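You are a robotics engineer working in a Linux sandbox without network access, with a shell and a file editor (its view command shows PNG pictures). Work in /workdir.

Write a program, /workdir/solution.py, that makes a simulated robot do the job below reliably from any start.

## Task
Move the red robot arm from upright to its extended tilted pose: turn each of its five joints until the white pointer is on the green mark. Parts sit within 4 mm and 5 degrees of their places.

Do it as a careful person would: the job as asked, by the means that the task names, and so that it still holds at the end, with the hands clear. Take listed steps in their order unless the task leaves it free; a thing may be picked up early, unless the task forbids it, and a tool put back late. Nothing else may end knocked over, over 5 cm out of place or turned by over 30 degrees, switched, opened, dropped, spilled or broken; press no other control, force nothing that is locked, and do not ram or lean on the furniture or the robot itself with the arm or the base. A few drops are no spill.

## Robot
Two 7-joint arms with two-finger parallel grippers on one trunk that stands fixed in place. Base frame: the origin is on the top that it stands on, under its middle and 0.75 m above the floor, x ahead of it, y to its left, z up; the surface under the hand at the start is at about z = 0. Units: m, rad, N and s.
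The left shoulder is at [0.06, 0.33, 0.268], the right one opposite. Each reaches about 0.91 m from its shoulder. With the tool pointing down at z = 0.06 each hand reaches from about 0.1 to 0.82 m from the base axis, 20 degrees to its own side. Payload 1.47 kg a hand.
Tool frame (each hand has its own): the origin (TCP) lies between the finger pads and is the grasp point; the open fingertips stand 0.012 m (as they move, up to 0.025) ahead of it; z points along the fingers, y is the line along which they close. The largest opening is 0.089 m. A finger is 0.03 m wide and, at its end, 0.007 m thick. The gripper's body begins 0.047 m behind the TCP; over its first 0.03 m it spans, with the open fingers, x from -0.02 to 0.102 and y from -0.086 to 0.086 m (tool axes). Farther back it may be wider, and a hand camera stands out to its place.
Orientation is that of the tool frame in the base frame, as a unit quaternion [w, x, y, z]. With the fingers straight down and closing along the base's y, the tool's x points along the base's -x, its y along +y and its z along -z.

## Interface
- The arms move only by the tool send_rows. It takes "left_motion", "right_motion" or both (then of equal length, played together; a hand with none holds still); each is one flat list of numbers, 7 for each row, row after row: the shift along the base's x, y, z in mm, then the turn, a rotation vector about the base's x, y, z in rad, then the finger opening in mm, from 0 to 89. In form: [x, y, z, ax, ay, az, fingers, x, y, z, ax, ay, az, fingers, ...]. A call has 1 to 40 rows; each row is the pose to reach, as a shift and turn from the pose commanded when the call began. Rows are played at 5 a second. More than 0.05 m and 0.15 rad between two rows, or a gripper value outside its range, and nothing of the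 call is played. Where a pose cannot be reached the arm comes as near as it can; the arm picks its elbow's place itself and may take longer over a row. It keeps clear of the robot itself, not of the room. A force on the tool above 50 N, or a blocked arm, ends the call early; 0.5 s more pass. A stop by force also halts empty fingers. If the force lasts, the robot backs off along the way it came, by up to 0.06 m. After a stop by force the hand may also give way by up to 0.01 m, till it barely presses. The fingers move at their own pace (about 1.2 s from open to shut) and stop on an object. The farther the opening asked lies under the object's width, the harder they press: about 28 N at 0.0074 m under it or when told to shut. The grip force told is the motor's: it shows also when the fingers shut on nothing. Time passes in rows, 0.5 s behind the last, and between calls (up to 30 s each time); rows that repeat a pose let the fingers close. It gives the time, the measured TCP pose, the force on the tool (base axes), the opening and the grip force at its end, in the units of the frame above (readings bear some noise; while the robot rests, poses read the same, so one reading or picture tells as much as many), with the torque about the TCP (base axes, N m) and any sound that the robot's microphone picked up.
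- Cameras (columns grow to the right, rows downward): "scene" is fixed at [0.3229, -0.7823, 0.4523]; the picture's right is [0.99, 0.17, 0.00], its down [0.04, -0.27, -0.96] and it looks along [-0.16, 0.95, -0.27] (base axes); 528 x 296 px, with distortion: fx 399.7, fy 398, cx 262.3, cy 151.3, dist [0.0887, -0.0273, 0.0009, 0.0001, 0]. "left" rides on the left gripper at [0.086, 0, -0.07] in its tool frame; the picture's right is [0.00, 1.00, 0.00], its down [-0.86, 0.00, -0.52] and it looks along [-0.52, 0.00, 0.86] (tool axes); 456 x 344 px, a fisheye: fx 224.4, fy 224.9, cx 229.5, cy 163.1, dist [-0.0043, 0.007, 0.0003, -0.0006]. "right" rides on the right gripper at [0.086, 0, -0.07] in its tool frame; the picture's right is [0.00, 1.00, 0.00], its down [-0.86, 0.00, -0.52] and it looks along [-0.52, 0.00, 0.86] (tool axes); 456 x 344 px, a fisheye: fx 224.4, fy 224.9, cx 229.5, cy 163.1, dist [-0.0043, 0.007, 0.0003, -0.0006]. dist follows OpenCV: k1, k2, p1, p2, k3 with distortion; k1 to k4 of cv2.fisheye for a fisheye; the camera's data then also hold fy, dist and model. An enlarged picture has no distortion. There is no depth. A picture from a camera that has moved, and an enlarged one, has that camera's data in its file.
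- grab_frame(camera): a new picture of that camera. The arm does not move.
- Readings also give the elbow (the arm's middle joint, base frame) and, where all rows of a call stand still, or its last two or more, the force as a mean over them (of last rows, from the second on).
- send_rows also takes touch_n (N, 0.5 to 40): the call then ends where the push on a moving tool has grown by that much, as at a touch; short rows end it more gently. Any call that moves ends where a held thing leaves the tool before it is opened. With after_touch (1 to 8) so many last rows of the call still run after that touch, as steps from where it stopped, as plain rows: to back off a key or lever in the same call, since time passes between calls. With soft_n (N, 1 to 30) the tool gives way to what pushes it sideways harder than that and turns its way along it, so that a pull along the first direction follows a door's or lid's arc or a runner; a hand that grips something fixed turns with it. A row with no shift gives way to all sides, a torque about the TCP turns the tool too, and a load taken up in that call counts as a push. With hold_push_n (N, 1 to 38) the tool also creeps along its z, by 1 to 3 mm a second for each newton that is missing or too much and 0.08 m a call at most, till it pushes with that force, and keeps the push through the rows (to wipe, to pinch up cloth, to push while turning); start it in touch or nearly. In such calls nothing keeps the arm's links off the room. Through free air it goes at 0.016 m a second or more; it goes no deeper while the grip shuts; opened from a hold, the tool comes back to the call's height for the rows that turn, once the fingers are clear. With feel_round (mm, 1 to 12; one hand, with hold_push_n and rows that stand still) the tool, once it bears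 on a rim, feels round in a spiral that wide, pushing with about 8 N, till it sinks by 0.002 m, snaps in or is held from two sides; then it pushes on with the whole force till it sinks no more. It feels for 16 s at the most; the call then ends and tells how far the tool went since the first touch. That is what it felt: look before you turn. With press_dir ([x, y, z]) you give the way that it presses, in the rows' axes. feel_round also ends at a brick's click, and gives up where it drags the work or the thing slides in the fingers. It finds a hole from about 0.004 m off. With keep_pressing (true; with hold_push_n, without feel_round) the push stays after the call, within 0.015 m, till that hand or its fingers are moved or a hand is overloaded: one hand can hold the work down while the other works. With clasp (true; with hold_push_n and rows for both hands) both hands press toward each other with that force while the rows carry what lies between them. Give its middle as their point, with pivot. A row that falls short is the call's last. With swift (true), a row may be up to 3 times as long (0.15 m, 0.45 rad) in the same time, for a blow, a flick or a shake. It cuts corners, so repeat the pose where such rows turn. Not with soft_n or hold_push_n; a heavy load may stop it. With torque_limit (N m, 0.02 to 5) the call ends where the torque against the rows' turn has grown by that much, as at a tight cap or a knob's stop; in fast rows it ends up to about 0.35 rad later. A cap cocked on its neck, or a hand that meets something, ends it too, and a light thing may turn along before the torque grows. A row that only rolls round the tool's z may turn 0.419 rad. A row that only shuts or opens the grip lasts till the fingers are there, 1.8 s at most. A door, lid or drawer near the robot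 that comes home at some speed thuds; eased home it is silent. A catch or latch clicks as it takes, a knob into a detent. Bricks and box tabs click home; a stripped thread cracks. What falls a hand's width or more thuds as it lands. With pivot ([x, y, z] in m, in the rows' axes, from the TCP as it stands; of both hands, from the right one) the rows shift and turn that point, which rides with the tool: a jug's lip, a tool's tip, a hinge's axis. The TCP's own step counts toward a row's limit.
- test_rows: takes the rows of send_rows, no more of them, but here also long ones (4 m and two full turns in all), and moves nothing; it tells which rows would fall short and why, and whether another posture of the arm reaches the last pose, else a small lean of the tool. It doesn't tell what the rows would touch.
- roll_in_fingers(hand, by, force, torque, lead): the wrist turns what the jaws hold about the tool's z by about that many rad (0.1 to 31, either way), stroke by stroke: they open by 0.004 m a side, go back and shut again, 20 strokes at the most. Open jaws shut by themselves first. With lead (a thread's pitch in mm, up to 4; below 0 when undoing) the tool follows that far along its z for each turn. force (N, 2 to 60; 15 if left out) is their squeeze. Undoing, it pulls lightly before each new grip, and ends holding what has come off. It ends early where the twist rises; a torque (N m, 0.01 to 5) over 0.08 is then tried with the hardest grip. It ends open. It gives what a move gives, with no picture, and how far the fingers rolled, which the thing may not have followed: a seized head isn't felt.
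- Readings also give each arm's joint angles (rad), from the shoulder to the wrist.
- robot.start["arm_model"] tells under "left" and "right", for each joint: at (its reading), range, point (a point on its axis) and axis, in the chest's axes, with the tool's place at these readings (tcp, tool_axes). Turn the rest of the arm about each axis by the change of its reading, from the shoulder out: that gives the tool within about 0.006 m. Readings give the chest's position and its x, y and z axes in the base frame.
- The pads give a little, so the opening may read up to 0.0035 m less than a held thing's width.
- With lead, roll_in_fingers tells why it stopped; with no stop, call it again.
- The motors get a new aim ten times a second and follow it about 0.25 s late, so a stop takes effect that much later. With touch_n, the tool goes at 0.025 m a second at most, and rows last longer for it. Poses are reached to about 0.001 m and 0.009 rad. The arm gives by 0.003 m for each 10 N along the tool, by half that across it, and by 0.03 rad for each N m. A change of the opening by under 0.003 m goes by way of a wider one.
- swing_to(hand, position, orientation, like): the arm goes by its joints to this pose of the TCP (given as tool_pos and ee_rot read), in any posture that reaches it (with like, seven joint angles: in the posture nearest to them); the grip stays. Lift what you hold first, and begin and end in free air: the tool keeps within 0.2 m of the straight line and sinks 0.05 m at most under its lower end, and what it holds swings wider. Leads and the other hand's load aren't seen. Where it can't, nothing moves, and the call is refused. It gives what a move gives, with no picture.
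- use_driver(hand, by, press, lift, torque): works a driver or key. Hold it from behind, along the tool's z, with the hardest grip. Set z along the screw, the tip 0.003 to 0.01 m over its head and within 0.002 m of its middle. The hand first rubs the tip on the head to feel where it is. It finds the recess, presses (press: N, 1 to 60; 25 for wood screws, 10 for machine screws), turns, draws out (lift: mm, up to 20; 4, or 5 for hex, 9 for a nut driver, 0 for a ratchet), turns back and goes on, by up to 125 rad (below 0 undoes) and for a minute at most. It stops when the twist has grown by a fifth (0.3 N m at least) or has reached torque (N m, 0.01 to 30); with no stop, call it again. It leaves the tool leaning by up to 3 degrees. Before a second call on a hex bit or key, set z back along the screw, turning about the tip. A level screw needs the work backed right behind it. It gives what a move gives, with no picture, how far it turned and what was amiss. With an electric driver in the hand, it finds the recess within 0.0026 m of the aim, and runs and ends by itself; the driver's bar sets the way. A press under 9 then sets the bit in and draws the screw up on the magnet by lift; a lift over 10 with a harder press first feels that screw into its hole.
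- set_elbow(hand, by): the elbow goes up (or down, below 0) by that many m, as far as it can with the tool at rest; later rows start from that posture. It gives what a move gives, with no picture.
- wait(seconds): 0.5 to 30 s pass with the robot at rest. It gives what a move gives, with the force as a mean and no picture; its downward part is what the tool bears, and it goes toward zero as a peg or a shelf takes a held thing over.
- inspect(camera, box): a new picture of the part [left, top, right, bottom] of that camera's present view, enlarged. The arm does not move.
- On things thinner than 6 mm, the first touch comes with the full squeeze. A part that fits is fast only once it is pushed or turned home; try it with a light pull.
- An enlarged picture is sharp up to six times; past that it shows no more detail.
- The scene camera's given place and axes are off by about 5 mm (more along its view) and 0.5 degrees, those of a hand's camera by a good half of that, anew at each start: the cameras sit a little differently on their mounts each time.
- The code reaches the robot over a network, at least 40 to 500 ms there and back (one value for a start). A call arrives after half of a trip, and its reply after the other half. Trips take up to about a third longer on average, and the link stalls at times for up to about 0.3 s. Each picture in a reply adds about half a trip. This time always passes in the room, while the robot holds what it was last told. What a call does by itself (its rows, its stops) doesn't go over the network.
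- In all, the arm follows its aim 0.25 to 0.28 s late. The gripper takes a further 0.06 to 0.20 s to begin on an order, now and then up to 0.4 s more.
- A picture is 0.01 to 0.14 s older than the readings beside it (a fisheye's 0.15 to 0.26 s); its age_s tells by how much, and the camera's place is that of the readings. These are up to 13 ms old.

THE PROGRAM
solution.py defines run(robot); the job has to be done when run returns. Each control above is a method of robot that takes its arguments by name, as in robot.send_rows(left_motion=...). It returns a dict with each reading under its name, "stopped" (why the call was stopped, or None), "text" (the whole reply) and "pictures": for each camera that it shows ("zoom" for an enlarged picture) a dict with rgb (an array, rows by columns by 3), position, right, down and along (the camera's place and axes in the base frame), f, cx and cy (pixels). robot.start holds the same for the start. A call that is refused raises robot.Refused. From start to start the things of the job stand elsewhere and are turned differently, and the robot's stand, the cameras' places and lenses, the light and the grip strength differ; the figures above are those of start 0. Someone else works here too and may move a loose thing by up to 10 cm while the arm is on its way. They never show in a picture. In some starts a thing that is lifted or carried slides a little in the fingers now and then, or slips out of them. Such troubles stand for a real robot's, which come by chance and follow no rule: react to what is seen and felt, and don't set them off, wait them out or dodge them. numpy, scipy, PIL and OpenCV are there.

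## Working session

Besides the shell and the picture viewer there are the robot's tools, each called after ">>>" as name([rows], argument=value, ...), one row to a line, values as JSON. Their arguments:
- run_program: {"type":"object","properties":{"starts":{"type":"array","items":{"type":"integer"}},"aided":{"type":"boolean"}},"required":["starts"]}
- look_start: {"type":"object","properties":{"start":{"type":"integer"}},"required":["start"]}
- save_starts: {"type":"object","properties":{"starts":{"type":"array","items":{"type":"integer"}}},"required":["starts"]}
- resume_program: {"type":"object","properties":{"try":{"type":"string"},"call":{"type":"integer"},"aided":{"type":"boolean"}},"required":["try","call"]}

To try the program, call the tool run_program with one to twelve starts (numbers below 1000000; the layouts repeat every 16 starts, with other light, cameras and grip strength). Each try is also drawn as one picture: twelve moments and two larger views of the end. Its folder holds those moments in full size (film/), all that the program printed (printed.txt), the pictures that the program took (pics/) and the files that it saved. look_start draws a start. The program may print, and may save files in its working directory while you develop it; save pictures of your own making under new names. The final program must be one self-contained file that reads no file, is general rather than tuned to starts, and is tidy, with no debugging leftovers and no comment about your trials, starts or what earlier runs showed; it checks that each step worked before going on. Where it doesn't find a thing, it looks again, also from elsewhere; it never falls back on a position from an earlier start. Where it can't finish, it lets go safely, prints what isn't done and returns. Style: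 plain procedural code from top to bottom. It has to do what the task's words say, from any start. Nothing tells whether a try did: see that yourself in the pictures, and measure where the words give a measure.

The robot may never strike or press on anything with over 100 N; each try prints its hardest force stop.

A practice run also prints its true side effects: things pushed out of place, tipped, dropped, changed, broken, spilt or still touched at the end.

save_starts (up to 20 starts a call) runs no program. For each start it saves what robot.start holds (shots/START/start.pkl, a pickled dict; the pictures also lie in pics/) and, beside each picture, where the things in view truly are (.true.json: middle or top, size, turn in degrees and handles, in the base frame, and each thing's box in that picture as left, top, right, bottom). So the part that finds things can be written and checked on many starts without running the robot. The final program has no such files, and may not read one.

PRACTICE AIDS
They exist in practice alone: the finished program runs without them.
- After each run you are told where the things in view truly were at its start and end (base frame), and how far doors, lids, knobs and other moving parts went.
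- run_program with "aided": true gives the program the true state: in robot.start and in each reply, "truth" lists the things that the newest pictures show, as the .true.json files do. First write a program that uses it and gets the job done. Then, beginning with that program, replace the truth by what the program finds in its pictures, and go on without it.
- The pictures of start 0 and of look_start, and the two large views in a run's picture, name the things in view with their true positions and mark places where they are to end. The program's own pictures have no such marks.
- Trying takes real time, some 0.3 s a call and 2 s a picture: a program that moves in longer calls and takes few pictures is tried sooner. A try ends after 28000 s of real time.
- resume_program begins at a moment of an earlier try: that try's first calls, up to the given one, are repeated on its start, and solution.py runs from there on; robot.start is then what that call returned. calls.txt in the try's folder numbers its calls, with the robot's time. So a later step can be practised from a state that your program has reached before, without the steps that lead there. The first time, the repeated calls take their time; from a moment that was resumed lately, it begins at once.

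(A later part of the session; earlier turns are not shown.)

```bash
cd /workdir && wc -l w/main.py && cat solution.py && ls w && sed -n 1,330p w/main.py
```

```text
1241 w/main.py
import sys; sys.path.insert(0,'/workdir/w')
from dev import run
D.pkl
__pycache__
all_left.png
all_right.png
all_scene.png
dev.py
dims.py
e1.py
e10.py
e2.py
e3.py
e4.py
e5.py
e6.py
e7.py
e8.py
e9.py
ed.py
edit1.py
exp1.py
exp2.py
kin.py
lg.py
lib.py
m.png
main.py
main_v1.py
main_v2.py
main_v3.py
main_v4.py
mont.py
o.png
offl.py
rect.py
see.py
show.py
t1.py
t10.py
t11.py
t12.py
t13.py
t14.py
t15.py
t16.py
t17.py
t18.py
t19.py
t2.py
t20.py
t21.py
t3.py
t4.py
t5.py
t6.py
t7.py
t8.py
t9.py
tab.py
wrapper.py
x004.pkl
"""Turn the five joints of the small red arm until each white pointer is on its green mark.

The red arm is tracked by fitting a solid model of it to the edges in the pictures. Each joint is
turned by gripping the link behind it and moving the hand round that joint's axis.
"""
import itertools

import cv2
import numpy as np
from scipy.ndimage import minimum_filter1d
from scipy.spatial import ConvexHull
from scipy.spatial.transform import Rotation

HANDS = ('left', 'right')
JOINT_NAMES = ('turret', 'shoulder', 'elbow', 'wrist', 'claw roll')
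BASE, TURRET, UPPER, FORE, WRIST, CLAW = range(6)
NONE, RED, DARK, GREY, LIGHT, WHITE = range(6)

# The estimate x: the base's position, tilt and yaw, the five joints, and each camera's mounting error.
JOINTS, CAMERAS, SIZE = slice(6, 11), {'scene': 11, 'left': 17, 'right': 23}, 29
UPRIGHT = np.radians([45, 0, 0, 0, 0])
JOINT_AXES = np.array([(0, 0, 1), (0, -1, 0), (0, -1, 0), (0, -1, 0), (-1, 0, 0)])
JOINT_SHIFTS = np.array([(0, 0, 0), (0, 0, .125), (0, 0, .13), (.12, 0, 0), (.044, 0, 0)])

# Each dial: its scale, a strip of it under the pointer, and half the width of a mark in degrees.
SCALES = [np.radians(np.arange(low, high + 1)) for low, high in ((-100, 100), (-70, 25), (-30, 80), (-90, 60), (-30, 150))]
STRIPS = np.array([[(0, r, .0703) for r in (.046, .049, .052)], [(-r, -.0119, 0) for r in (.031, .034, .0365)],
                   [(0, .0133, r) for r in (.026, .029, .0315)], [(0, .0136, r) for r in (.0235, .0255, .0272)],
                   [(u, 0, .0172) for u in (-.009, -.006, -.003)]])
MARK_HALVES = (6, 6, 6, 8, 8)

AIM, ACCEPT = np.radians(2), np.radians(3.3)
GIVE = np.radians([.4, .6, 2, 1.8, .2])  # how far each joint lags behind the hand that turns it
HOVER = .06
ROOM = .008  # the least gap between the finished pose and our own mast and columns
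PARK = np.array([1.1, -1.15, -.5, 1.9, -.3, 2.1, 2.2])


class GiveUp(Exception):
    pass


# ---------------------------------------------------------------- geometry

def changed(array, index, value):
    array = array.copy()
    array[index] = value
    return array


def rot(vector):
    return Rotation.from_rotvec(vector).as_matrix()


def frame(turn=(0, 0, 0), shift=(0, 0, 0)):
    pose = np.eye(4)
    pose[:3, :3], pose[:3, 3] = rot(turn), shift
    return pose


def carry(pose, points):
    return points @ np.swapaxes(pose[..., :3, :3], -1, -2) + pose[..., None, :3, 3]


def backed(pose, distance):
    return pose @ frame(shift=(0, 0, -distance))


def moved_to(pose, place):
    return changed(pose, (slice(3), 3), place)


def straightened(pose):
    """The pose turned by the shortest way so that its z points straight down."""
    axis = np.cross(pose[:3, 2], (0, 0, -1))
    turn = axis / (np.linalg.norm(axis) + 1e-9) * np.arccos(np.clip(-pose[2, 2], -1, 1))
    return moved_to(frame(turn) @ pose, pose[:3, 3])


def difference(a, b):
    """The shift and the rotation vector that take pose a to pose b."""
    turn = Rotation.from_matrix(b[..., :3, :3] @ np.swapaxes(a[..., :3, :3], -1, -2)).as_rotvec()
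    return b[..., :3, 3] - a[..., :3, 3], turn


# ---------------------------------------------------------------- the red arm

def prism(link, colour, axis, low, high, circles):
    """The hull of some circles (a, b, radius), drawn out along an axis of its link; all in mm."""
    angles = np.radians(np.arange(0, 360, 10))
    dots = np.concatenate([np.c_[a + r * np.cos(angles), b + r * np.sin(angles)] if r else [[a, b]]
                           for a, b, r in circles]) / 1000
    outline = dots[ConvexHull(dots).vertices]
    plane, axis = np.delete(np.eye(3), axis, 0), np.eye(3)[axis]
    sides = np.roll(outline, -1, 0) - outline
    lengths = np.linalg.norm(sides, axis=1)
    sides /= lengths[:, None]
    normals = np.c_[sides[:, 1], -sides[:, 0]]
    return dict(link=link, colour=colour, axis=axis, ends=(high / 1000, low / 1000), outline=outline @ plane,
                sides=sides @ plane, lengths=lengths, solid=high - low > 1.5 and colour != WHITE,
                normals=np.r_[normals @ plane, [axis, -axis]],
                offsets=np.r_[(normals * outline).sum(1), high / 1000, -low / 1000])


def box(a0, a1, b0, b1, r=0):
    return [(a, b, r) for a in (a0 + r, a1 - r) for b in (b0 + r, b1 - r)]


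PARTS = [
    prism(BASE, GREY, 2, 0, 11, box(-85, 85, -75, 75, 18)),
    prism(BASE, GREY, 2, 11, 66, [(0, 0, 55)]),
    prism(BASE, DARK, 2, 66, 70, [(0, 0, 56)]),
    prism(TURRET, RED, 2, 70, 82, [(0, 0, 39.6)]),
    prism(TURRET, RED, 1, -33, -15, [(0, 125, 25.4), (-25.4, 82, 0), (25.4, 82, 0)]),
    prism(TURRET, LIGHT, 1, -57, -33, box(-17, 17, 108, 142, 3)),
    prism(TURRET, DARK, 1, -14.6, -12.2, [(0, 125, 38.8)]),
    prism(UPPER, RED, 1, -11, 11, [(0, 0, 24.3), (0, 130, 21.2)]),
    prism(UPPER, DARK, 1, 11, 11.3, [(0, 39, 13.5), (0, 80.5, 13.5)]),
    prism(UPPER, LIGHT, 1, -29, -11, box(-13.7, 13.7, 116.3, 143.7, 3)),
    prism(UPPER, DARK, 1, 11.3, 13, [(0, 130, 33.8)]),
    prism(FORE, RED, 1, 14.5, 32.3, [(0, 0, 19.7), (120, 0, 15.6)]),
    prism(FORE, DARK, 1, 32.3, 32.6, [(36.3, 0, 9.7), (74.6, 0, 9.7)]),
    prism(WRIST, DARK, 1, 11, 13.3, [(0, 0, 28.6)]),
    prism(WRIST, RED, 1, -11, 11, [(0, 0, 15.7)]),
    prism(WRIST, RED, 1, -11, 11, box(0, 32, -13.5, 13.5)),
    prism(WRIST, RED, 0, 32, 44, [(0, 0, 17)]),
    prism(CLAW, DARK, 0, 0, 10, [(0, 0, 17)]),
    prism(CLAW, DARK, 0, 10, 28, box(-22, 22, -10.3, 10.3, 2)),
    prism(CLAW, LIGHT, 0, 28, 56, box(9, 16, -6, 6)),
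    prism(CLAW, LIGHT, 0, 28, 56, box(-16, -9, -6, 6)),
    prism(TURRET, WHITE, 2, 82, 83, [(-4.1, 26, 0), (4.1, 26, 0), (0, 45.4, 0)]),
    prism(TURRET, WHITE, 2, 71, 82, box(-1.2, 1.2, 39.6, 45.4)),
    prism(UPPER, WHITE, 1, 11, 12, [(-12, -4.1, 0), (-12, 4.1, 0), (-30.2, 0, 0)]),
    prism(UPPER, WHITE, 1, -11, 11, box(-30.2, -24.3, -1.2, 1.2)),
    prism(FORE, WHITE, 1, 32.3, 33.3, [(-4.1, 8, 0), (4.1, 8, 0), (0, 26.4, 0)]),
    prism(FORE, WHITE, 1, 14.5, 32.3, box(-1.2, 1.2, 19.7, 26.4)),
    prism(FORE, WHITE, 1, 32.3, 33.3, [(115.9, 6, 0), (124.1, 6, 0), (120, 22.1, 0)]),
    prism(FORE, WHITE, 1, 14.5, 32.3, box(118.8, 121.2, 15.6, 22.1)),
    prism(CLAW, WHITE, 2, 10.3, 10.7, box(11, 27, -1.5, 1.5)),
    prism(CLAW, WHITE, 2, 16.5, 17.5, [(0, 0, 0), (10, -4, 0), (10, 4, 0)]),
]
SOLIDS = [part for part in PARTS if part['solid']]

# Balls (link, centre, radius) that cover the links that sweep through the room.
RED_BALLS = [(UPPER, (0, 0, .13), .035), (FORE, (.045, .023, 0), .022), (FORE, (.085, .023, 0), .022),
             (FORE, (.12, .023, 0), .022), (WRIST, (0, .005, 0), .029), (WRIST, (.035, 0, 0), .02),
             (CLAW, (.005, 0, 0), .018), (CLAW, (.02, .012, 0), .014), (CLAW, (.02, -.012, 0), .014),
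             (CLAW, (.036, .012, 0), .008), (CLAW, (.036, -.012, 0), .008),
             (CLAW, (.05, .012, 0), .008), (CLAW, (.05, -.012, 0), .008)]


def link_frames(x):
    """Frames of the base and the five links: x ahead, y out of the dials, z up."""
    frames = [frame((x[3], x[4], 0), x[:3]) @ frame((0, 0, x[5]))]
    for angle, axis, shift in zip(x[JOINTS], JOINT_AXES, JOINT_SHIFTS):
        frames.append(frames[-1] @ frame(axis * angle, shift))
    return np.array(frames)


def dial_points(x, joint, angles):
    """Where a dial's strip for each of these angles lies. The wrist carries its dial, the others their pointers."""
    turns = -angles if joint + 1 == WRIST else angles - x[6 + joint]
    local = STRIPS[joint] @ np.swapaxes(rot(turns[:, None] * JOINT_AXES[joint]), 1, 2)
    return carry(link_frames(x)[joint + 1], local)


def placed(frames, links, spots):
    return np.einsum('nij,nj->ni', frames[links, :3, :3], spots) + frames[links, :3, 3]


def cast(frames, eye, points):
    """Where the rays from the eye first meet the model (1 is at the points), and the colour there."""
    rays = points - eye
    depth, colour = np.full(len(rays), np.inf), np.full(len(rays), NONE)
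    for part in PARTS:
        pose = frames[part['link']]
        normals = part['normals'] @ pose[:3, :3].T
        rate = rays @ normals.T + 1e-12
        t = (part['offsets'] - normals @ (eye - pose[:3, 3])) / rate
        enter, leave = np.where(rate < 0, t, 0).max(1), np.where(rate > 0, t, np.inf).min(1)
        hit = (enter < leave) & (enter < depth)
        depth[hit], colour[hit] = enter[hit], part['colour']
    return depth, colour


def distance_to_red(frames, points):
    nearest = np.full(points.shape[:-1], .2)
    for part in SOLIDS:
        pose = frames[part['link']]
        local = (points - pose[:3, 3]) @ pose[:3, :3]
        near = np.linalg.norm(local - part['outline'].mean(0), axis=-1) < .25
        sides = local[near] @ part['normals'].T - part['offsets']
        wall, cap = sides[:, :-2].max(1), sides[:, -2:].max(1)
        gap = np.hypot(np.maximum(wall, 0), np.maximum(cap, 0)) + np.minimum(np.maximum(wall, cap), 0)
        nearest[near] = np.minimum(nearest[near], gap)
    return nearest


# ---------------------------------------------------------------- our own arms

def arm_model(start, hand):
    model = start['arm_model'][hand]
    chest, axes = np.array(start['chest position']), np.array(start['chest axes']).T
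    tool = np.eye(4)
    tool[:3] = np.c_[axes @ np.array(model['tool_axes']).T, axes @ model['tcp'] + chest]
    axis = np.array(model['axis']) @ axes.T
    limits = np.array(model['range']) + [.1, -.1]
    limits[3], limits[5] = (.5, 2.95), (.3, 2.8)
    return dict(at=np.array(model['at']), limits=limits, point=np.array(model['point']) @ axes.T + chest,
                axis=axis / np.linalg.norm(axis, axis=1)[:, None], tool=tool, inward=-1 if hand == 'left' else 1)


def chain(arm, postures):
    """For each posture: the joints' points, their axes and the tool pose."""
    pose, points, axes = np.tile(np.eye(4), (len(postures), 1, 1)), [], []
    for k in range(7):
        points.append(pose[:, :3, :3] @ arm['point'][k] + pose[:, :3, 3])
        axes.append(pose[:, :3, :3] @ arm['axis'][k])
        step = np.tile(np.eye(4), (len(postures), 1, 1))
        step[:, :3, :3] = rot((postures[:, k:k + 1] - arm['at'][k]) * arm['axis'][k])
        step[:, :3, 3] = arm['point'][k] - step[:, :3, :3] @ arm['point'][k]
        pose = pose @ step
    return np.stack(points, 1), np.stack(axes, 1), pose @ arm['tool']


def solve(arm, goals, postures, rounds):
    """Postures near the given ones that reach the goals, and which of them do."""
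    for _ in range(rounds):
        points, axes, tool = chain(arm, postures)
        shift, turn = difference(tool, goals)
        miss = np.c_[shift, .3 * turn]
        slope = np.concatenate([np.cross(axes, tool[:, None, :3, 3] - points), .3 * axes], 2)
        push = np.linalg.solve(np.swapaxes(slope, 1, 2) @ slope + 1e-4 * np.eye(6), miss[..., None])
        step = (slope @ push)[..., 0]
        postures = np.clip(postures + step / np.maximum(1, abs(step).max(1, keepdims=True) / .4), *arm['limits'].T)
    return postures, np.linalg.norm(miss, axis=1) < .002


def glide(arm, start, poses):
    """The postures that an arm passes as its tool is led through the poses; it stops where one is out of reach."""
    way = [start]
    for pose in poses:
        posture, reached = solve(arm, pose[None], way[-1][None], 4)
        if not reached[0]:
            break
        way.append(posture[0])
    return np.array(way[1:]).reshape(-1, 7)


def tool_balls(opening):
    """Balls (x, y, z, radius, margin) that cover the gripper, in the tool frame."""
    tip, balls = .025 - .013 * (opening / .089) ** 2, []
    for side in (-1, 1):
        y = side * opening / 2
        balls += [(x, y + side * .004, z, .004, .002) for x in (-.011, 0, .011) for z in (tip - .004, tip - .016)]
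        balls += [(x, y + side * .007, tip - z, .007, .002) for x in (-.008, .008) for z in (.028, .04)]
        balls += [(0, y + side * .018, tip - .056, .015, .003), (0, side * .058, -.068, .02, .003)]
        balls += [(0, side * y, -.068, .022, .003) for y in (.012, .036)]
        balls += [(0, side * .026, z, .036, .005) for z in (-.095, -.125)]
    return np.array(balls + [(.086, 0, -.072, .02, .008), (.058, 0, -.098, .012, .008), (-.046, 0, -.115, .026, .008),
                             (0, 0, -.165, .043, .012), (0, 0, -.21, .043, .012), (0, 0, -.255, .048, .012)])


def arm_balls(arm, postures, opening):
    """Centres, radii and margins of the balls that cover an arm; the first five are its column and shoulder."""
    points, axes, tool = chain(arm, postures)
    shoulder, elbow, wrist = points[:, 1], points[:, 3], points[:, 4]
    housing = shoulder + arm['inward'] * .052 * axes[:, 1]
    outward = -arm['inward'] * axes[:, 3]
    links = [(shoulder * [1, 1, z], .052, .005) for z in (.4, .68)] + [(shoulder, .052, .005), (housing, .055, .005)]
    links += [((shoulder + housing) / 2 - [0, 0, .02], .064, .005)]
    links += [(housing + (points[:, 2] - shoulder) * .3, .06, .015)]
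    links += [(shoulder + (points[:, 2] - shoulder) * t, .06, .015) for t in (.45, .7)]
    links += [(elbow, .075, .015), (elbow + .06 * outward, .06, .015)]
    links += [(elbow + (wrist - elbow) * t, r, .015) for t, r in ((.25, .085), (.45, .07), (.65, .06), (.85, .06))]
    links += [(wrist, .062, .012)]
    hand = tool_balls(opening)
    centres = np.concatenate([np.stack([c for c, _, _ in links], 1), carry(tool, hand[:, :3])], 1)
    return centres, np.r_[[r for _, r, _ in links], hand[:, 3]], np.r_[[m for _, _, m in links], hand[:, 4]]


def distance_to_box(points, low, high):
    return np.linalg.norm(points - np.clip(points, low, high), axis=-1)


def distance_to_mast(points):
    foot, lean = np.array([-.005, 0, .11]), np.array([-.24, 0, .971])
    along = np.clip((points - foot) @ lean, 0, 1)
    pole = np.linalg.norm(points - foot - along[..., None] * lean, axis=-1) - .017
    return np.minimum(pole, distance_to_box(points, (-.075, -.042, 0), (.065, .042, .115)))


def distance_to_room(points, x):
    """Distance to our mast, to the zones of screens, lamp, computer and keyboard, and to what may lie on the desk."""
    zones = (((.55, -2, 0), (2, 2, 2)), ((.34, -2, .665), (2, 2, 2)),
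             ((.37, -2, 0), (2, -.255, .21)), ((.37, -2, 0), (2, 2, .08)))
    desk = points[..., 2] - .08 * (np.linalg.norm(points[..., :2] - x[:2], axis=-1) > .2)
    return np.min([desk, distance_to_mast(points)] + [distance_to_box(points, *zone) for zone in zones], axis=0)


def distance_to_balls(points, centres, radii):
    return (np.linalg.norm(points[..., None, :] - centres[..., None, :, :], axis=-1) - radii).min(-1)


def parked_balls(job, hand):
    centres, radii, _ = arm_balls(job['arms'][hand], job['parked'].get(hand, PARK)[None], .089)
    return centres[0], radii


def gaps(job, hand, postures, opening, x):
    """For each posture, the room beyond the margins: from the hand and the links to the red arm, and to all else."""
    centres, radii, margins = arm_balls(job['arms'][hand], postures, opening)
    red = distance_to_red(link_frames(x), centres) - radii - margins
    moving, radii = centres[:, 6:], radii[6:]
    idle = distance_to_balls(moving, *parked_balls(job, other_hand(hand))) - .02
    room = np.minimum(distance_to_room(moving, x), idle) - radii - .008
    own = distance_to_balls(moving[:, 8:], centres[:, :8], np.full(8, .06)) - radii[8:] - .01
    return np.c_[red[:, 15:].min(1), red[:, 6:15].min(1), np.c_[red[:, :6], room, own].min(1)]


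def clearance(job, hand, postures, opening, x):
    return (gaps(job, hand, postures, opening, x) * [3, 1, 1]).min(1)


def roomy(arm, postures):
    """Which postures hold the tool well away from the arm's own column, where a swing keeps to them."""
    points, _, tool = chain(arm, postures)
    return np.linalg.norm(tool[:, :2, 3] - points[:, 1, :2], axis=1) > .17
```

```bash
cd /workdir && sed -n 330,760p w/main.py
```

```text
def red_clearance(job, x):
    """The room between the red arm and what stands fixed, our own columns included."""
    links, spots, radii = (np.array(column) for column in zip(*RED_BALLS))
    centres = placed(link_frames(x), links, spots)
    rooms = [distance_to_mast(centres)] + [distance_to_balls(centres, *parked_balls(job, hand)) for hand in HANDS]
    return (np.min(rooms, axis=0) - radii).min()


def goal_room(job, x):
    return red_clearance(job, changed(x, JOINTS, job['marks']))


def other_hand(hand):
    return HANDS[1 - HANDS.index(hand)]


# ---------------------------------------------------------------- seeing

def camera_frame(view, x):
    pose, slot = np.eye(4), CAMERAS[view['camera']]
    pose[:3] = np.c_[view['right'], view['down'], view['along'], view['position']]
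    return pose @ frame(x[slot + 3:slot + 6], x[slot:slot + 3])


def pixels(lens, camera, points):
    x, y, z = np.moveaxis((points - camera[:3, 3]) @ camera[:3, :3], -1, 0)
    k = lens.get('dist')
    if lens.get('model') == 'fisheye':
        r = np.hypot(x, y) + 1e-9
        t = np.arctan2(r, z)
        scale = t * (1 + k[0] * t ** 2 + k[1] * t ** 4 + k[2] * t ** 6 + k[3] * t ** 8) / r
    else:
        scale = 1 / np.maximum(z, 1e-3)
        if k is not None:
            r2 = np.minimum((x * x + y * y) * scale ** 2, 1.5)
            scale = scale * (1 + k[0] * r2 + k[1] * r2 ** 2)
    return np.stack([lens['cx'] + lens['f'] * x * scale, lens['cy'] + lens.get('fy', lens['f']) * y * scale], -1)


def sample(image, uv):
    uv = uv.astype(np.float32)
    return cv2.remap(image, uv[..., 0], uv[..., 1], cv2.INTER_LINEAR, borderMode=cv2.BORDER_REPLICATE)


def redness(rgb):
    r, g, b = np.moveaxis(rgb, -1, 0)
    return np.clip(((r - np.maximum(g, b) - .5 * abs(g - b)) / (r + 12) - .22) / .16, 0, 1)


def greenness(rgb):
    r, g, b = np.moveaxis(rgb, -1, 0)
    return np.clip(((g - np.maximum(r, b)) / (g + 15) - .1) / .2, 0, 1)


def likeness(rgb, colour):
    red = redness(rgb)
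    plain = np.clip((.55 - np.ptp(rgb, axis=-1) / (rgb.max(-1) + 20)) / .15, 0, 1) * (1 - red)
    return np.select([colour[:, None] == NONE, colour[:, None] == RED], [1 - red, red], plain)


def in_sight(view, x, points, slack=.0012):
    """Which points lie in the picture, hidden neither by the red arm nor by our own arms."""
    camera = camera_frame(view, x)
    eye, uv = camera[:3, 3], pixels(view, camera, points)
    seen = (uv > 4).all(1) & (uv < np.array(view['rgb'].shape[1::-1]) - 5).all(1)
    rays = points[seen] - eye
    centres, radii = view['balls']
    centres, lengths = centres - eye, np.linalg.norm(rays, axis=1)
    apart = np.linalg.norm(centres, axis=1)
    along = np.clip(rays @ centres.T / lengths[:, None], 0, lengths[:, None])
    blocked = (apart ** 2 - along ** 2 < radii ** 2) & (along < lengths[:, None])
    blocked &= (apart > radii + .005) | (view['camera'] == 'scene')
    seen[seen] = ~blocked.any(1) & (cast(link_frames(x), eye, points[seen])[0] > 1 - slack / lengths)
    return seen


def edge_points(frames, eye, step):
    """Points on the outlines of the parts as seen from the eye: place, direction and link."""
    spots, ways, links = [], [], []
    for part in PARTS:
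        pose = frames[part['link']]
        front = part['normals'] @ ((eye - pose[:3, 3]) @ pose[:3, :3]) > part['offsets']
        walls = front[:-2]
        pitch = step / 2 if part['colour'] == WHITE else step
        starts = np.r_[0, np.cumsum(part['lengths'])]
        along = np.arange(pitch / 2, starts[-1], pitch)
        side = np.searchsorted(starts, along) - 1
        rim = part['outline'][side] + part['sides'][side] * (along - starts[side])[:, None]
        lines = [(rim[walls[side] != cap] + level * part['axis'], part['sides'][side][walls[side] != cap])
                 for level, cap in zip(part['ends'], front[-2:])]
        levels = np.arange(part['ends'][1] + pitch / 2, part['ends'][0] - pitch / 4, pitch)[:, None] * part['axis']
        lines += [(corner + levels, np.tile(part['axis'], (len(levels), 1)))
                  for corner in part['outline'][walls != np.roll(walls, 1)]]
        for spot, way in lines:
            spots.append(spot)
            ways.append(way)
            links.append(np.full(len(spot), part['link']))
    return np.concatenate(spots), np.concatenate(ways), np.concatenate(links)


def match_edges(view, x, reach):
    """Search across each of the model's edges for a step between the colours expected there."""
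    frames, camera = link_frames(x), camera_frame(view, x)
    eye = camera[:3, 3]
    spots, ways, links = edge_points(frames, eye, .003 if reach < .005 else .005)
    keep = in_sight(view, x, placed(frames, links, spots))
    spots, ways, links = spots[keep], ways[keep], links[keep]
    points, ahead = placed(frames, links, spots), placed(frames, links, spots + ways * 1e-4)
    size = np.linalg.norm(points - eye, axis=1) / view['f']
    across = np.cross(ahead - points, points - eye)
    across *= (size / np.linalg.norm(across, axis=1))[:, None]
    far_a, a, b, far_b = (cast(frames, eye, points + k * across)[1] for k in (-2.5, -.3, .3, 2.5))
    keep = (a != b) & (((a == far_a) & (b == far_b)) | (a == WHITE) | (b == WHITE))
    sure = (a == RED) | (b == RED)
    keep &= sure | (reach < .007)
    if keep.sum() < 5:
        return None
    spots, links, points, ahead, across, size, a, b, sure = (
        v[keep] for v in (spots, links, points, ahead, across, size, a, b, sure))
    uv = pixels(view, camera, points)
    tangent = pixels(view, camera, ahead) - uv
    normal = np.c_[tangent[:, 1], -tangent[:, 0]] / np.linalg.norm(tangent, axis=1)[:, None]
    normal *= np.sign((normal * (pixels(view, camera, points + across) - uv)).sum(1))[:, None]

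    span = int(2 * np.clip(reach / np.median(size), 2.5, 60))
    steps = np.arange(-span - 5, span + 6) / 2
    line = sample(view['image'], uv[:, None] + steps[:, None] * normal[:, None])
    jump = np.linalg.norm(line[:, 6:-2] - line[:, 2:-6], axis=2)
    before, after, middle = line[:, 1:-9], line[:, 9:-1], jump[:, 1:-1]
    shade = np.array([0, 0, -1, 0, 0, 1])
    brighter = (shade[b] - shade[a]) * ((a > RED) & (b > RED))
    score = likeness(before, a) * likeness(after, b) * ((after - before).sum(2) * brighter[:, None] >= 0)
    score *= (middle >= jump[:, :-2]) & (middle >= jump[:, 2:]) & (middle > 8)
    score *= np.sqrt(np.minimum(middle / 40, 1)) * (1 - 2 * (steps[5:-5] / span) ** 2)
    best = score.argmax(1)
    left, top, right = (jump[np.arange(len(best)), best + k] for k in range(3))
    offset = steps[5:-5][best] + .25 * (left - right) / np.minimum(left - 2 * top + right, -1e-6)
    found = score.max(1) > .25
    return dict(view=view, spots=spots, links=links, normal=normal, size=size, found=found, sure=sure,
                goal=(uv * normal).sum(1) + offset * found, noise=np.hypot(.5, .0003 / size))


def misses(edges, x):
    points = placed(link_frames(x), edges['links'], edges['spots'])
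    return (pixels(edges['view'], camera_frame(edges['view'], x), points) * edges['normal']).sum(1) - edges['goal']


def fit(views, prior, spread, reaches):
    """One update of the estimate from the pictures; also the share of each link's edges that agree with it."""
    x, trust = prior.copy(), np.linalg.inv(spread)
    for reach in reaches:
        matches = [edges for edges in (match_edges(view, x, reach) for view in views) if edges]
        for edges in matches:
            slot, now = CAMERAS[edges['view']['camera']], misses(edges, x)
            edges['slope'] = np.zeros((len(now), SIZE))
            for k in [*range(11), *range(slot, slot + 6)]:
                edges['slope'][:, k] = (misses(edges, changed(x, k, x[k] + 1e-5)) - now) / 1e-5
        for _ in range(4):
            info, pull = trust.copy(), trust @ (prior - x)
            for edges in matches:
                miss, scale = misses(edges, x), np.maximum(edges['noise'], reach / 3 / edges['size'])
                weight = edges['found'] * (1 + edges['sure']) / 2 / (1 + (miss / scale) ** 2) ** 2 / (4 * edges['noise']) ** 2
                info += edges['slope'].T @ (edges['slope'] * weight[:, None])
                pull -= edges['slope'].T @ (miss * weight)
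            x = x + np.linalg.solve(info, pull)
    agree, total = np.zeros(6), np.zeros(6)
    for edges in matches:
        close = abs(misses(edges, x)) < np.maximum(2 * edges['noise'], .0012 / edges['size'])
        np.add.at(agree, edges['links'], edges['found'] & close)
        np.add.at(total, edges['links'], 1)
    return dict(x=x, spread=np.linalg.inv(info), agree=agree, total=total)


def plausible(result):
    agree, total = result['agree'], result['total']
    return agree.sum() > max(150, .55 * total.sum()) and (agree[UPPER:] + 10 > .33 * total[UPPER:]).all()


def red_cover(views, points):
    """For each set of points inside red parts, how red the pictures are there."""
    score = 0
    for view in views:
        red = cv2.GaussianBlur(redness(view['image']), (0, 0), view['f'] / 150)
        uv = np.clip(pixels(view, camera_frame(view, np.zeros(SIZE)), points) + 1.5, 0, np.array(red.shape[::-1]) + 1).astype(int)
        score = score + np.pad(red, 1)[uv[..., 1], uv[..., 0]]
    return np.sqrt(score + .3).mean(-1)


def red_probes(x, last=WRIST):
    probes = [(TURRET, (0, 0, .08)), (TURRET, (0, -.024, .1)), (WRIST, (0, 0, 0)), (WRIST, (.02, 0, 0)), (WRIST, (.038, 0, 0))]
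    probes += [(UPPER, (u, 0, z)) for u in (-.014, .014) for z in (0, .04, .08, .12)]
    probes += [(FORE, (u, .023, z)) for u in (.02, .05, .08, .11) for z in (-.011, .011)]
    links, spots = (np.array(column) for column in zip(*probes))
    return placed(link_frames(x), links[links <= last], spots[links <= last])


def base_guesses(views, x):
    """The likeliest places and turns of the base anywhere between our arms, for the joint angles in x."""
    probes = red_probes(changed(x, slice(0, 6), (0, 0, .012, 0, 0, 0)))
    places = np.array(list(itertools.product(np.arange(.06, .5, .012), np.arange(-.33, .34, .012), [0])))
    yaws = np.radians(np.arange(0, 360, 7.5))
    scores = np.array([red_cover(views, places[:, None] + probes @ rot((0, 0, yaw)).T) for yaw in yaws])
    for _ in range(4):
        turn, place = np.unravel_index(scores.argmax(), scores.shape)
        yield changed(x, slice(0, 6), (*places[place, :2], .012, 0, 0, yaws[turn]))
        scores[np.ix_(np.cos(yaws - yaws[turn]) > .95, np.linalg.norm(places - places[place], axis=1) < .03)] = 0


def joint_guesses(views, x):
    """The likeliest joint angles for the base in x, found link by link."""
    beam = [x]
    for joint, width in enumerate((40, 120, 15, 2)):
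        tried = [changed(guess, 6 + joint, angle) for guess in beam for angle in SCALES[joint][::6]]
        scores = red_cover(views, np.array([red_probes(guess, joint + 1) for guess in tried]))
        beam = [tried[k] for k in np.argsort(-scores)[:width]]
    for guess, roll in itertools.product(beam, (0, -.45, .45)):
        yield changed(guess, 10, guess[10] + roll)


def take(job, camera, centre=None, radius=None):
    """A whole picture, or an enlarged one of the ball round a point; None if that is out of view."""
    robot, lens = job['robot'], job['robot'].start['pictures'][camera]
    if centre is None:
        picture = robot.grab_frame(camera=camera)['pictures'][camera]
    else:
        pose = job['mounts'][camera] if camera == 'scene' else tool_pose(job, camera) @ job['mounts'][camera]
        size = np.array(lens['rgb'].shape[1::-1])
        half = np.clip(lens['f'] * radius / np.linalg.norm(centre - pose[:3, 3]), 25, 95)
        middle = pixels(lens, pose, centre)
        corners = np.clip([middle - half, middle + half], 0, size).astype(int)
        if (corners[1] - corners[0]).min() < half:
            return None
        picture = robot.inspect(camera=camera, box=corners.ravel().tolist())['pictures']['zoom']
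    balls = [arm_balls(job['arms'][hand], posture(job, hand)[None], job['now'][hand + '_opening']) for hand in HANDS]
    return dict(picture, camera=camera, image=cv2.GaussianBlur(picture['rgb'].astype(np.float32), (0, 0), .6),
                balls=(np.concatenate([b[0][0] for b in balls]), np.concatenate([b[1] for b in balls]) + .004))


def close_ups(job, camera):
    frames = link_frames(job['x'])
    lower, upper = placed(frames, [BASE, FORE], np.array([(0, 0, .085), (.095, .01, 0)]))
    if camera == 'scene':
        return [take(job, camera, lower, .095), take(job, camera, upper, .09)]
    return [take(job, camera, lower, .115), take(job, camera, upper, .135)]


def loosen(job, base, joints):
    """Allow for the base having moved by about so many m, and the joints by so many rad."""
    doubt = np.r_[base, base, base / 2, [base * 5] * 3, np.broadcast_to(joints, 5), [1e-4] * 18]
    job['spread'] = job['spread'] + np.diag(doubt ** 2)


def look(job, hand, focus=None):
    """Update the estimate from this hand's camera and the scene camera; search afresh if it no longer fits."""
    job['now'] = job['robot'].wait(seconds=.5)
    views = close_ups(job, hand) if focus is None else [take(job, hand), take(job, hand, focus, .08)]
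    views = [view for view in views + close_ups(job, 'scene') if view]
    loosen(job, .0007, .003)
    result = fit(views, job['x'], job['spread'], (.008, .004, .0025, .0015))
    if plausible(result):
        job.update(x=result['x'], spread=result['spread'])
        read_dials(job, views)
        return True
    return refind(job, views + [take(job, camera) for camera in CAMERAS])


def refind(job, views):
    """Fit from many first guesses: the last estimate, a turn cut short, the base elsewhere, the joints otherwise."""
    loosen(job, .012, .03)
    x, whole = job['x'], [view for view in views if 'model' in view]
    guesses = [x] if job['found'] else []
    if job['turned']:
        joint, before = job['turned']
        guesses += [changed(x, 6 + joint, before + (x[6 + joint] - before) * share) for share in (.8, .6, .4, .2, 0)]
    best = None
    for guess in itertools.chain(guesses, base_guesses(whole, x), joint_guesses(whole, x) if job['found'] else []):
        result = fit(views, guess, job['spread'], (.025, .016, .01, .006, .004, .0025, .0015))
        if plausible(result) and (best is None or result['agree'].sum() > best['agree'].sum()):
            best = result
            if best['agree'].sum() > .7 * best['total'].sum() and (best['agree'] + 5 > .55 * best['total']).all():
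                break
    if best:
        job.update(x=best['x'], spread=best['spread'], found=True, turned=None)
    return best is not None


def read_dials(job, views):
    """Add up how green each degree of each dial looks, and put each mark where that speaks most for it."""
    x = job['x']
    for joint, scale in enumerate(SCALES):
        points = dial_points(x, joint, scale)
        green, weight = job['dials'][joint]
        for view in views:
            camera = camera_frame(view, x)
            uv = pixels(view, camera, points)
            along, across = np.gradient(uv, axis=0), np.gradient(uv, axis=1)
            area = abs(along[..., 0] * across[..., 1] - along[..., 1] * across[..., 0])
            sharp = np.minimum(area / (np.linalg.norm(across, axis=2) + 1e-9), 1.5) ** 2 * np.minimum(area, 1)
            sharp *= minimum_filter1d(in_sight(view, x, points.reshape(-1, 3), .0003).reshape(sharp.shape), 5, axis=0)
            green += (sharp * greenness(sample(view['image'], uv))).sum(1)
            weight += sharp.sum(1)
        half = MARK_HALVES[joint]
        window = np.exp(-(np.arange(-2 * half, 2 * half + 1) / (1.1 * half)) ** 6)
        score = np.convolve((green - .35 * weight) / (weight + .25), window, 'same')
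        best = (score - 1.2 * abs(scale - x[6 + joint])).argmax()
        near = abs(scale - scale[best]) < .1
        seen = np.pad(weight, 2 * half)[best + half - 2:best + 3 * half + 3] > .5
        job['marks'][joint] = scale[near & (score > score[near].max() - .1)].mean()
        job['glimpsed'][joint] = (green / (weight + .3))[near].sum() > 1.5
        job['read'][joint] = score[best] > .5 * half and seen[:4].all() and seen[-4:].all()


# ---------------------------------------------------------------- moving

def posture(job, hand):
    return np.array(job['now'][hand + '_joint angles'])


def tool_pose(job, hand):
    w, x, y, z = job['now'][hand + '_ee_rot']
    return frame(Rotation.from_quat([x, y, z, w]).as_rotvec(), job['now'][hand + '_tool_pos'])


def in_steps(start, poses):
    """Poses a row apart on straight lines from the start through the given ones."""
    steps = []
    for last, pose in zip([start, *poses], poses):
        shift, turn = difference(last, pose)
        count = int(max(np.linalg.norm(shift) / .025, np.linalg.norm(turn) / .1)) + 1
        steps += [moved_to(frame(turn * t) @ last, last[:3, 3] + shift * t) for t in np.arange(1, count + 1) / count]
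    return np.array(steps)


def rows_for(start, steps, opening):
    shifts, turns = difference(start, steps)
    return np.c_[shifts * 1000, turns, np.full(len(steps), opening * 1000)].ravel().tolist()


def move(job, hand, poses, opening, **guard):
    """Go through the poses in straight lines; False if the move was stopped or fell short."""
    steps, job['fingers'][hand] = in_steps(job['aim'][hand], poses), opening
    for part in np.array_split(steps, len(steps) // 28 + 1):
        job['now'] = job['robot'].send_rows(**{hand + '_motion': rows_for(job['aim'][hand], part, opening)}, **guard)
        shift, turn = difference(part[-1], tool_pose(job, hand))
        if job['now']['stopped'] or np.linalg.norm(shift) > .012 or np.linalg.norm(turn) > .1:
            job['aim'][hand] = tool_pose(job, hand)
            return False
        job['aim'][hand] = part[-1]
    return True


def set_fingers(job, hand, opening):
    move(job, hand, [job['aim'][hand]], opening)


def set_elbow(job, hand, like):
    """Bring the elbow to the height that it has in another posture for the same tool pose, if there is room."""
    arm, now = job['arms'][hand], posture(job, hand)
    between, reached = solve(arm, job['aim'][hand][None], np.linspace(now, like, 9), 6)
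    heights = chain(arm, between)[0][:, 3, 2]
    room = clearance(job, hand, between, job['now'][hand + '_opening'], job['x'])
    last = -1 if heights.argmax() in (0, 8) else heights.argmax()
    if abs(heights[last] - heights[0]) > .006 and reached.all() and room.min() > min(room[0], 0) - .002:
        job['now'] = job['robot'].set_elbow(hand=hand, by=float(heights[last] - heights[0]))


def postures_above(job, hand, end):
    """Postures that hold the tool back from where it is in this one, and over the red arm."""
    arm = job['arms'][hand]
    tool = chain(arm, end[None])[2][0]
    top = placed(link_frames(job['x']), [FORE, WRIST, CLAW], np.array([(0, 0, .03), (0, 0, .03), (.056, 0, 0)]))[:, 2].max()
    poses = [backed(tool, .05)]
    for pose in (tool, straightened(tool)):
        for height, ahead in ((.08, 1), (.09, .27), (.15, .25), (.09, .2)):
            poses.append(moved_to(pose, (min(tool[0, 3], ahead), tool[1, 3], max(tool[2, 3] + .02, top + height))))
    return solve(arm, np.array(poses), np.tile(end, (len(poses), 1)), 15)[0]


def clear_routes(job, hand, target, care):
    """Lists of postures that lead to the target through free air, found by growing a tree from either end.

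    Away from its ends a route must leave more and more room; care, from 1 down to 0, tells how much.
    """
    arm, opening, dice = job['arms'][hand], job['now'][hand + '_opening'], job['dice']
    ends = np.array([posture(job, hand), target])
    at_ends = np.minimum(gaps(job, hand, ends, opening, job['x']), .012)

    def apart(a, b):
        return abs((a - b) * [1, 1, 1, 1, .7, .7, .3]).max(-1)

    def clear_part(a, b):
        way = np.linspace(a, b, int(apart(a, b) / .04) + 3)
        wanted = (at_ends[:, None] + care * apart(way, ends[:, None])[..., None] * [.08, .08, .03]).min(0)
        wanted = np.minimum(wanted, care * np.array([.04, .04, .02]) - [0, 0, .008]) - .004
        return way[:np.r_[(gaps(job, hand, way, opening, job['x']) > wanted).all(1), False].argmin()]

    def clear(a, b):
        return (clear_part(a, b)[-1:] == b).sum() == len(b)

    def shortened(route):
        if len(route) == 1:
            return []
        k = next((k for k in range(len(route) - 1, 1, -1) if clear(route[0], route[k])), 1)
        return [route[k]] + shortened(route[k:])

    if clear(*ends):
        yield [target]
    trees, aims = [[[end]] for end in ends], [list(postures_above(job, hand, end)) for end in ends]
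    for side in (0, 1) * 90:
        near = trees[side][dice.integers(len(trees[side]))][-1]
        aim = near + (ends[1 - side] - near) * dice.uniform(0, .6) + dice.normal(0, dice.uniform(.1, .4), 7)
        aim = aims[side].pop(0) if aims[side] else np.clip(aim, *arm['limits'].T)
        branch = min(trees[side], key=lambda branch: apart(branch[-1], aim) + .15 * len(branch))
        way = clear_part(branch[-1], aim)[2:]
        if len(way) and roomy(arm, way[-1:]):
            trees[side].append(branch + [way[-1]])
            for other in sorted(trees[1 - side], key=lambda other: apart(other[-1], way[-1]) + .15 * len(other))[:2]:
                if clear(way[-1], other[-1]):
                    yield shortened((branch + [way[-1]] + other[::-1])[::1 - 2 * side])


def travel(job, hand, target):
    """Lead the tool along a route to the target. The elbow goes its own way on it, so that is checked too."""
    arm = job['arms'][hand]
    for care in (1, .8, .6, .6, .3, 0):
        start, opening = posture(job, hand), job['now'][hand + '_opening']
        for route in itertools.islice(clear_routes(job, hand, target, care), 5):
            way = np.concatenate([np.linspace(a, b, int(abs(b - a).max() / .07) + 2)[1:] for a, b in zip([start, *route], route)])
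            poses = chain(arm, way)[2]
            passed = glide(arm, start, poses)
```

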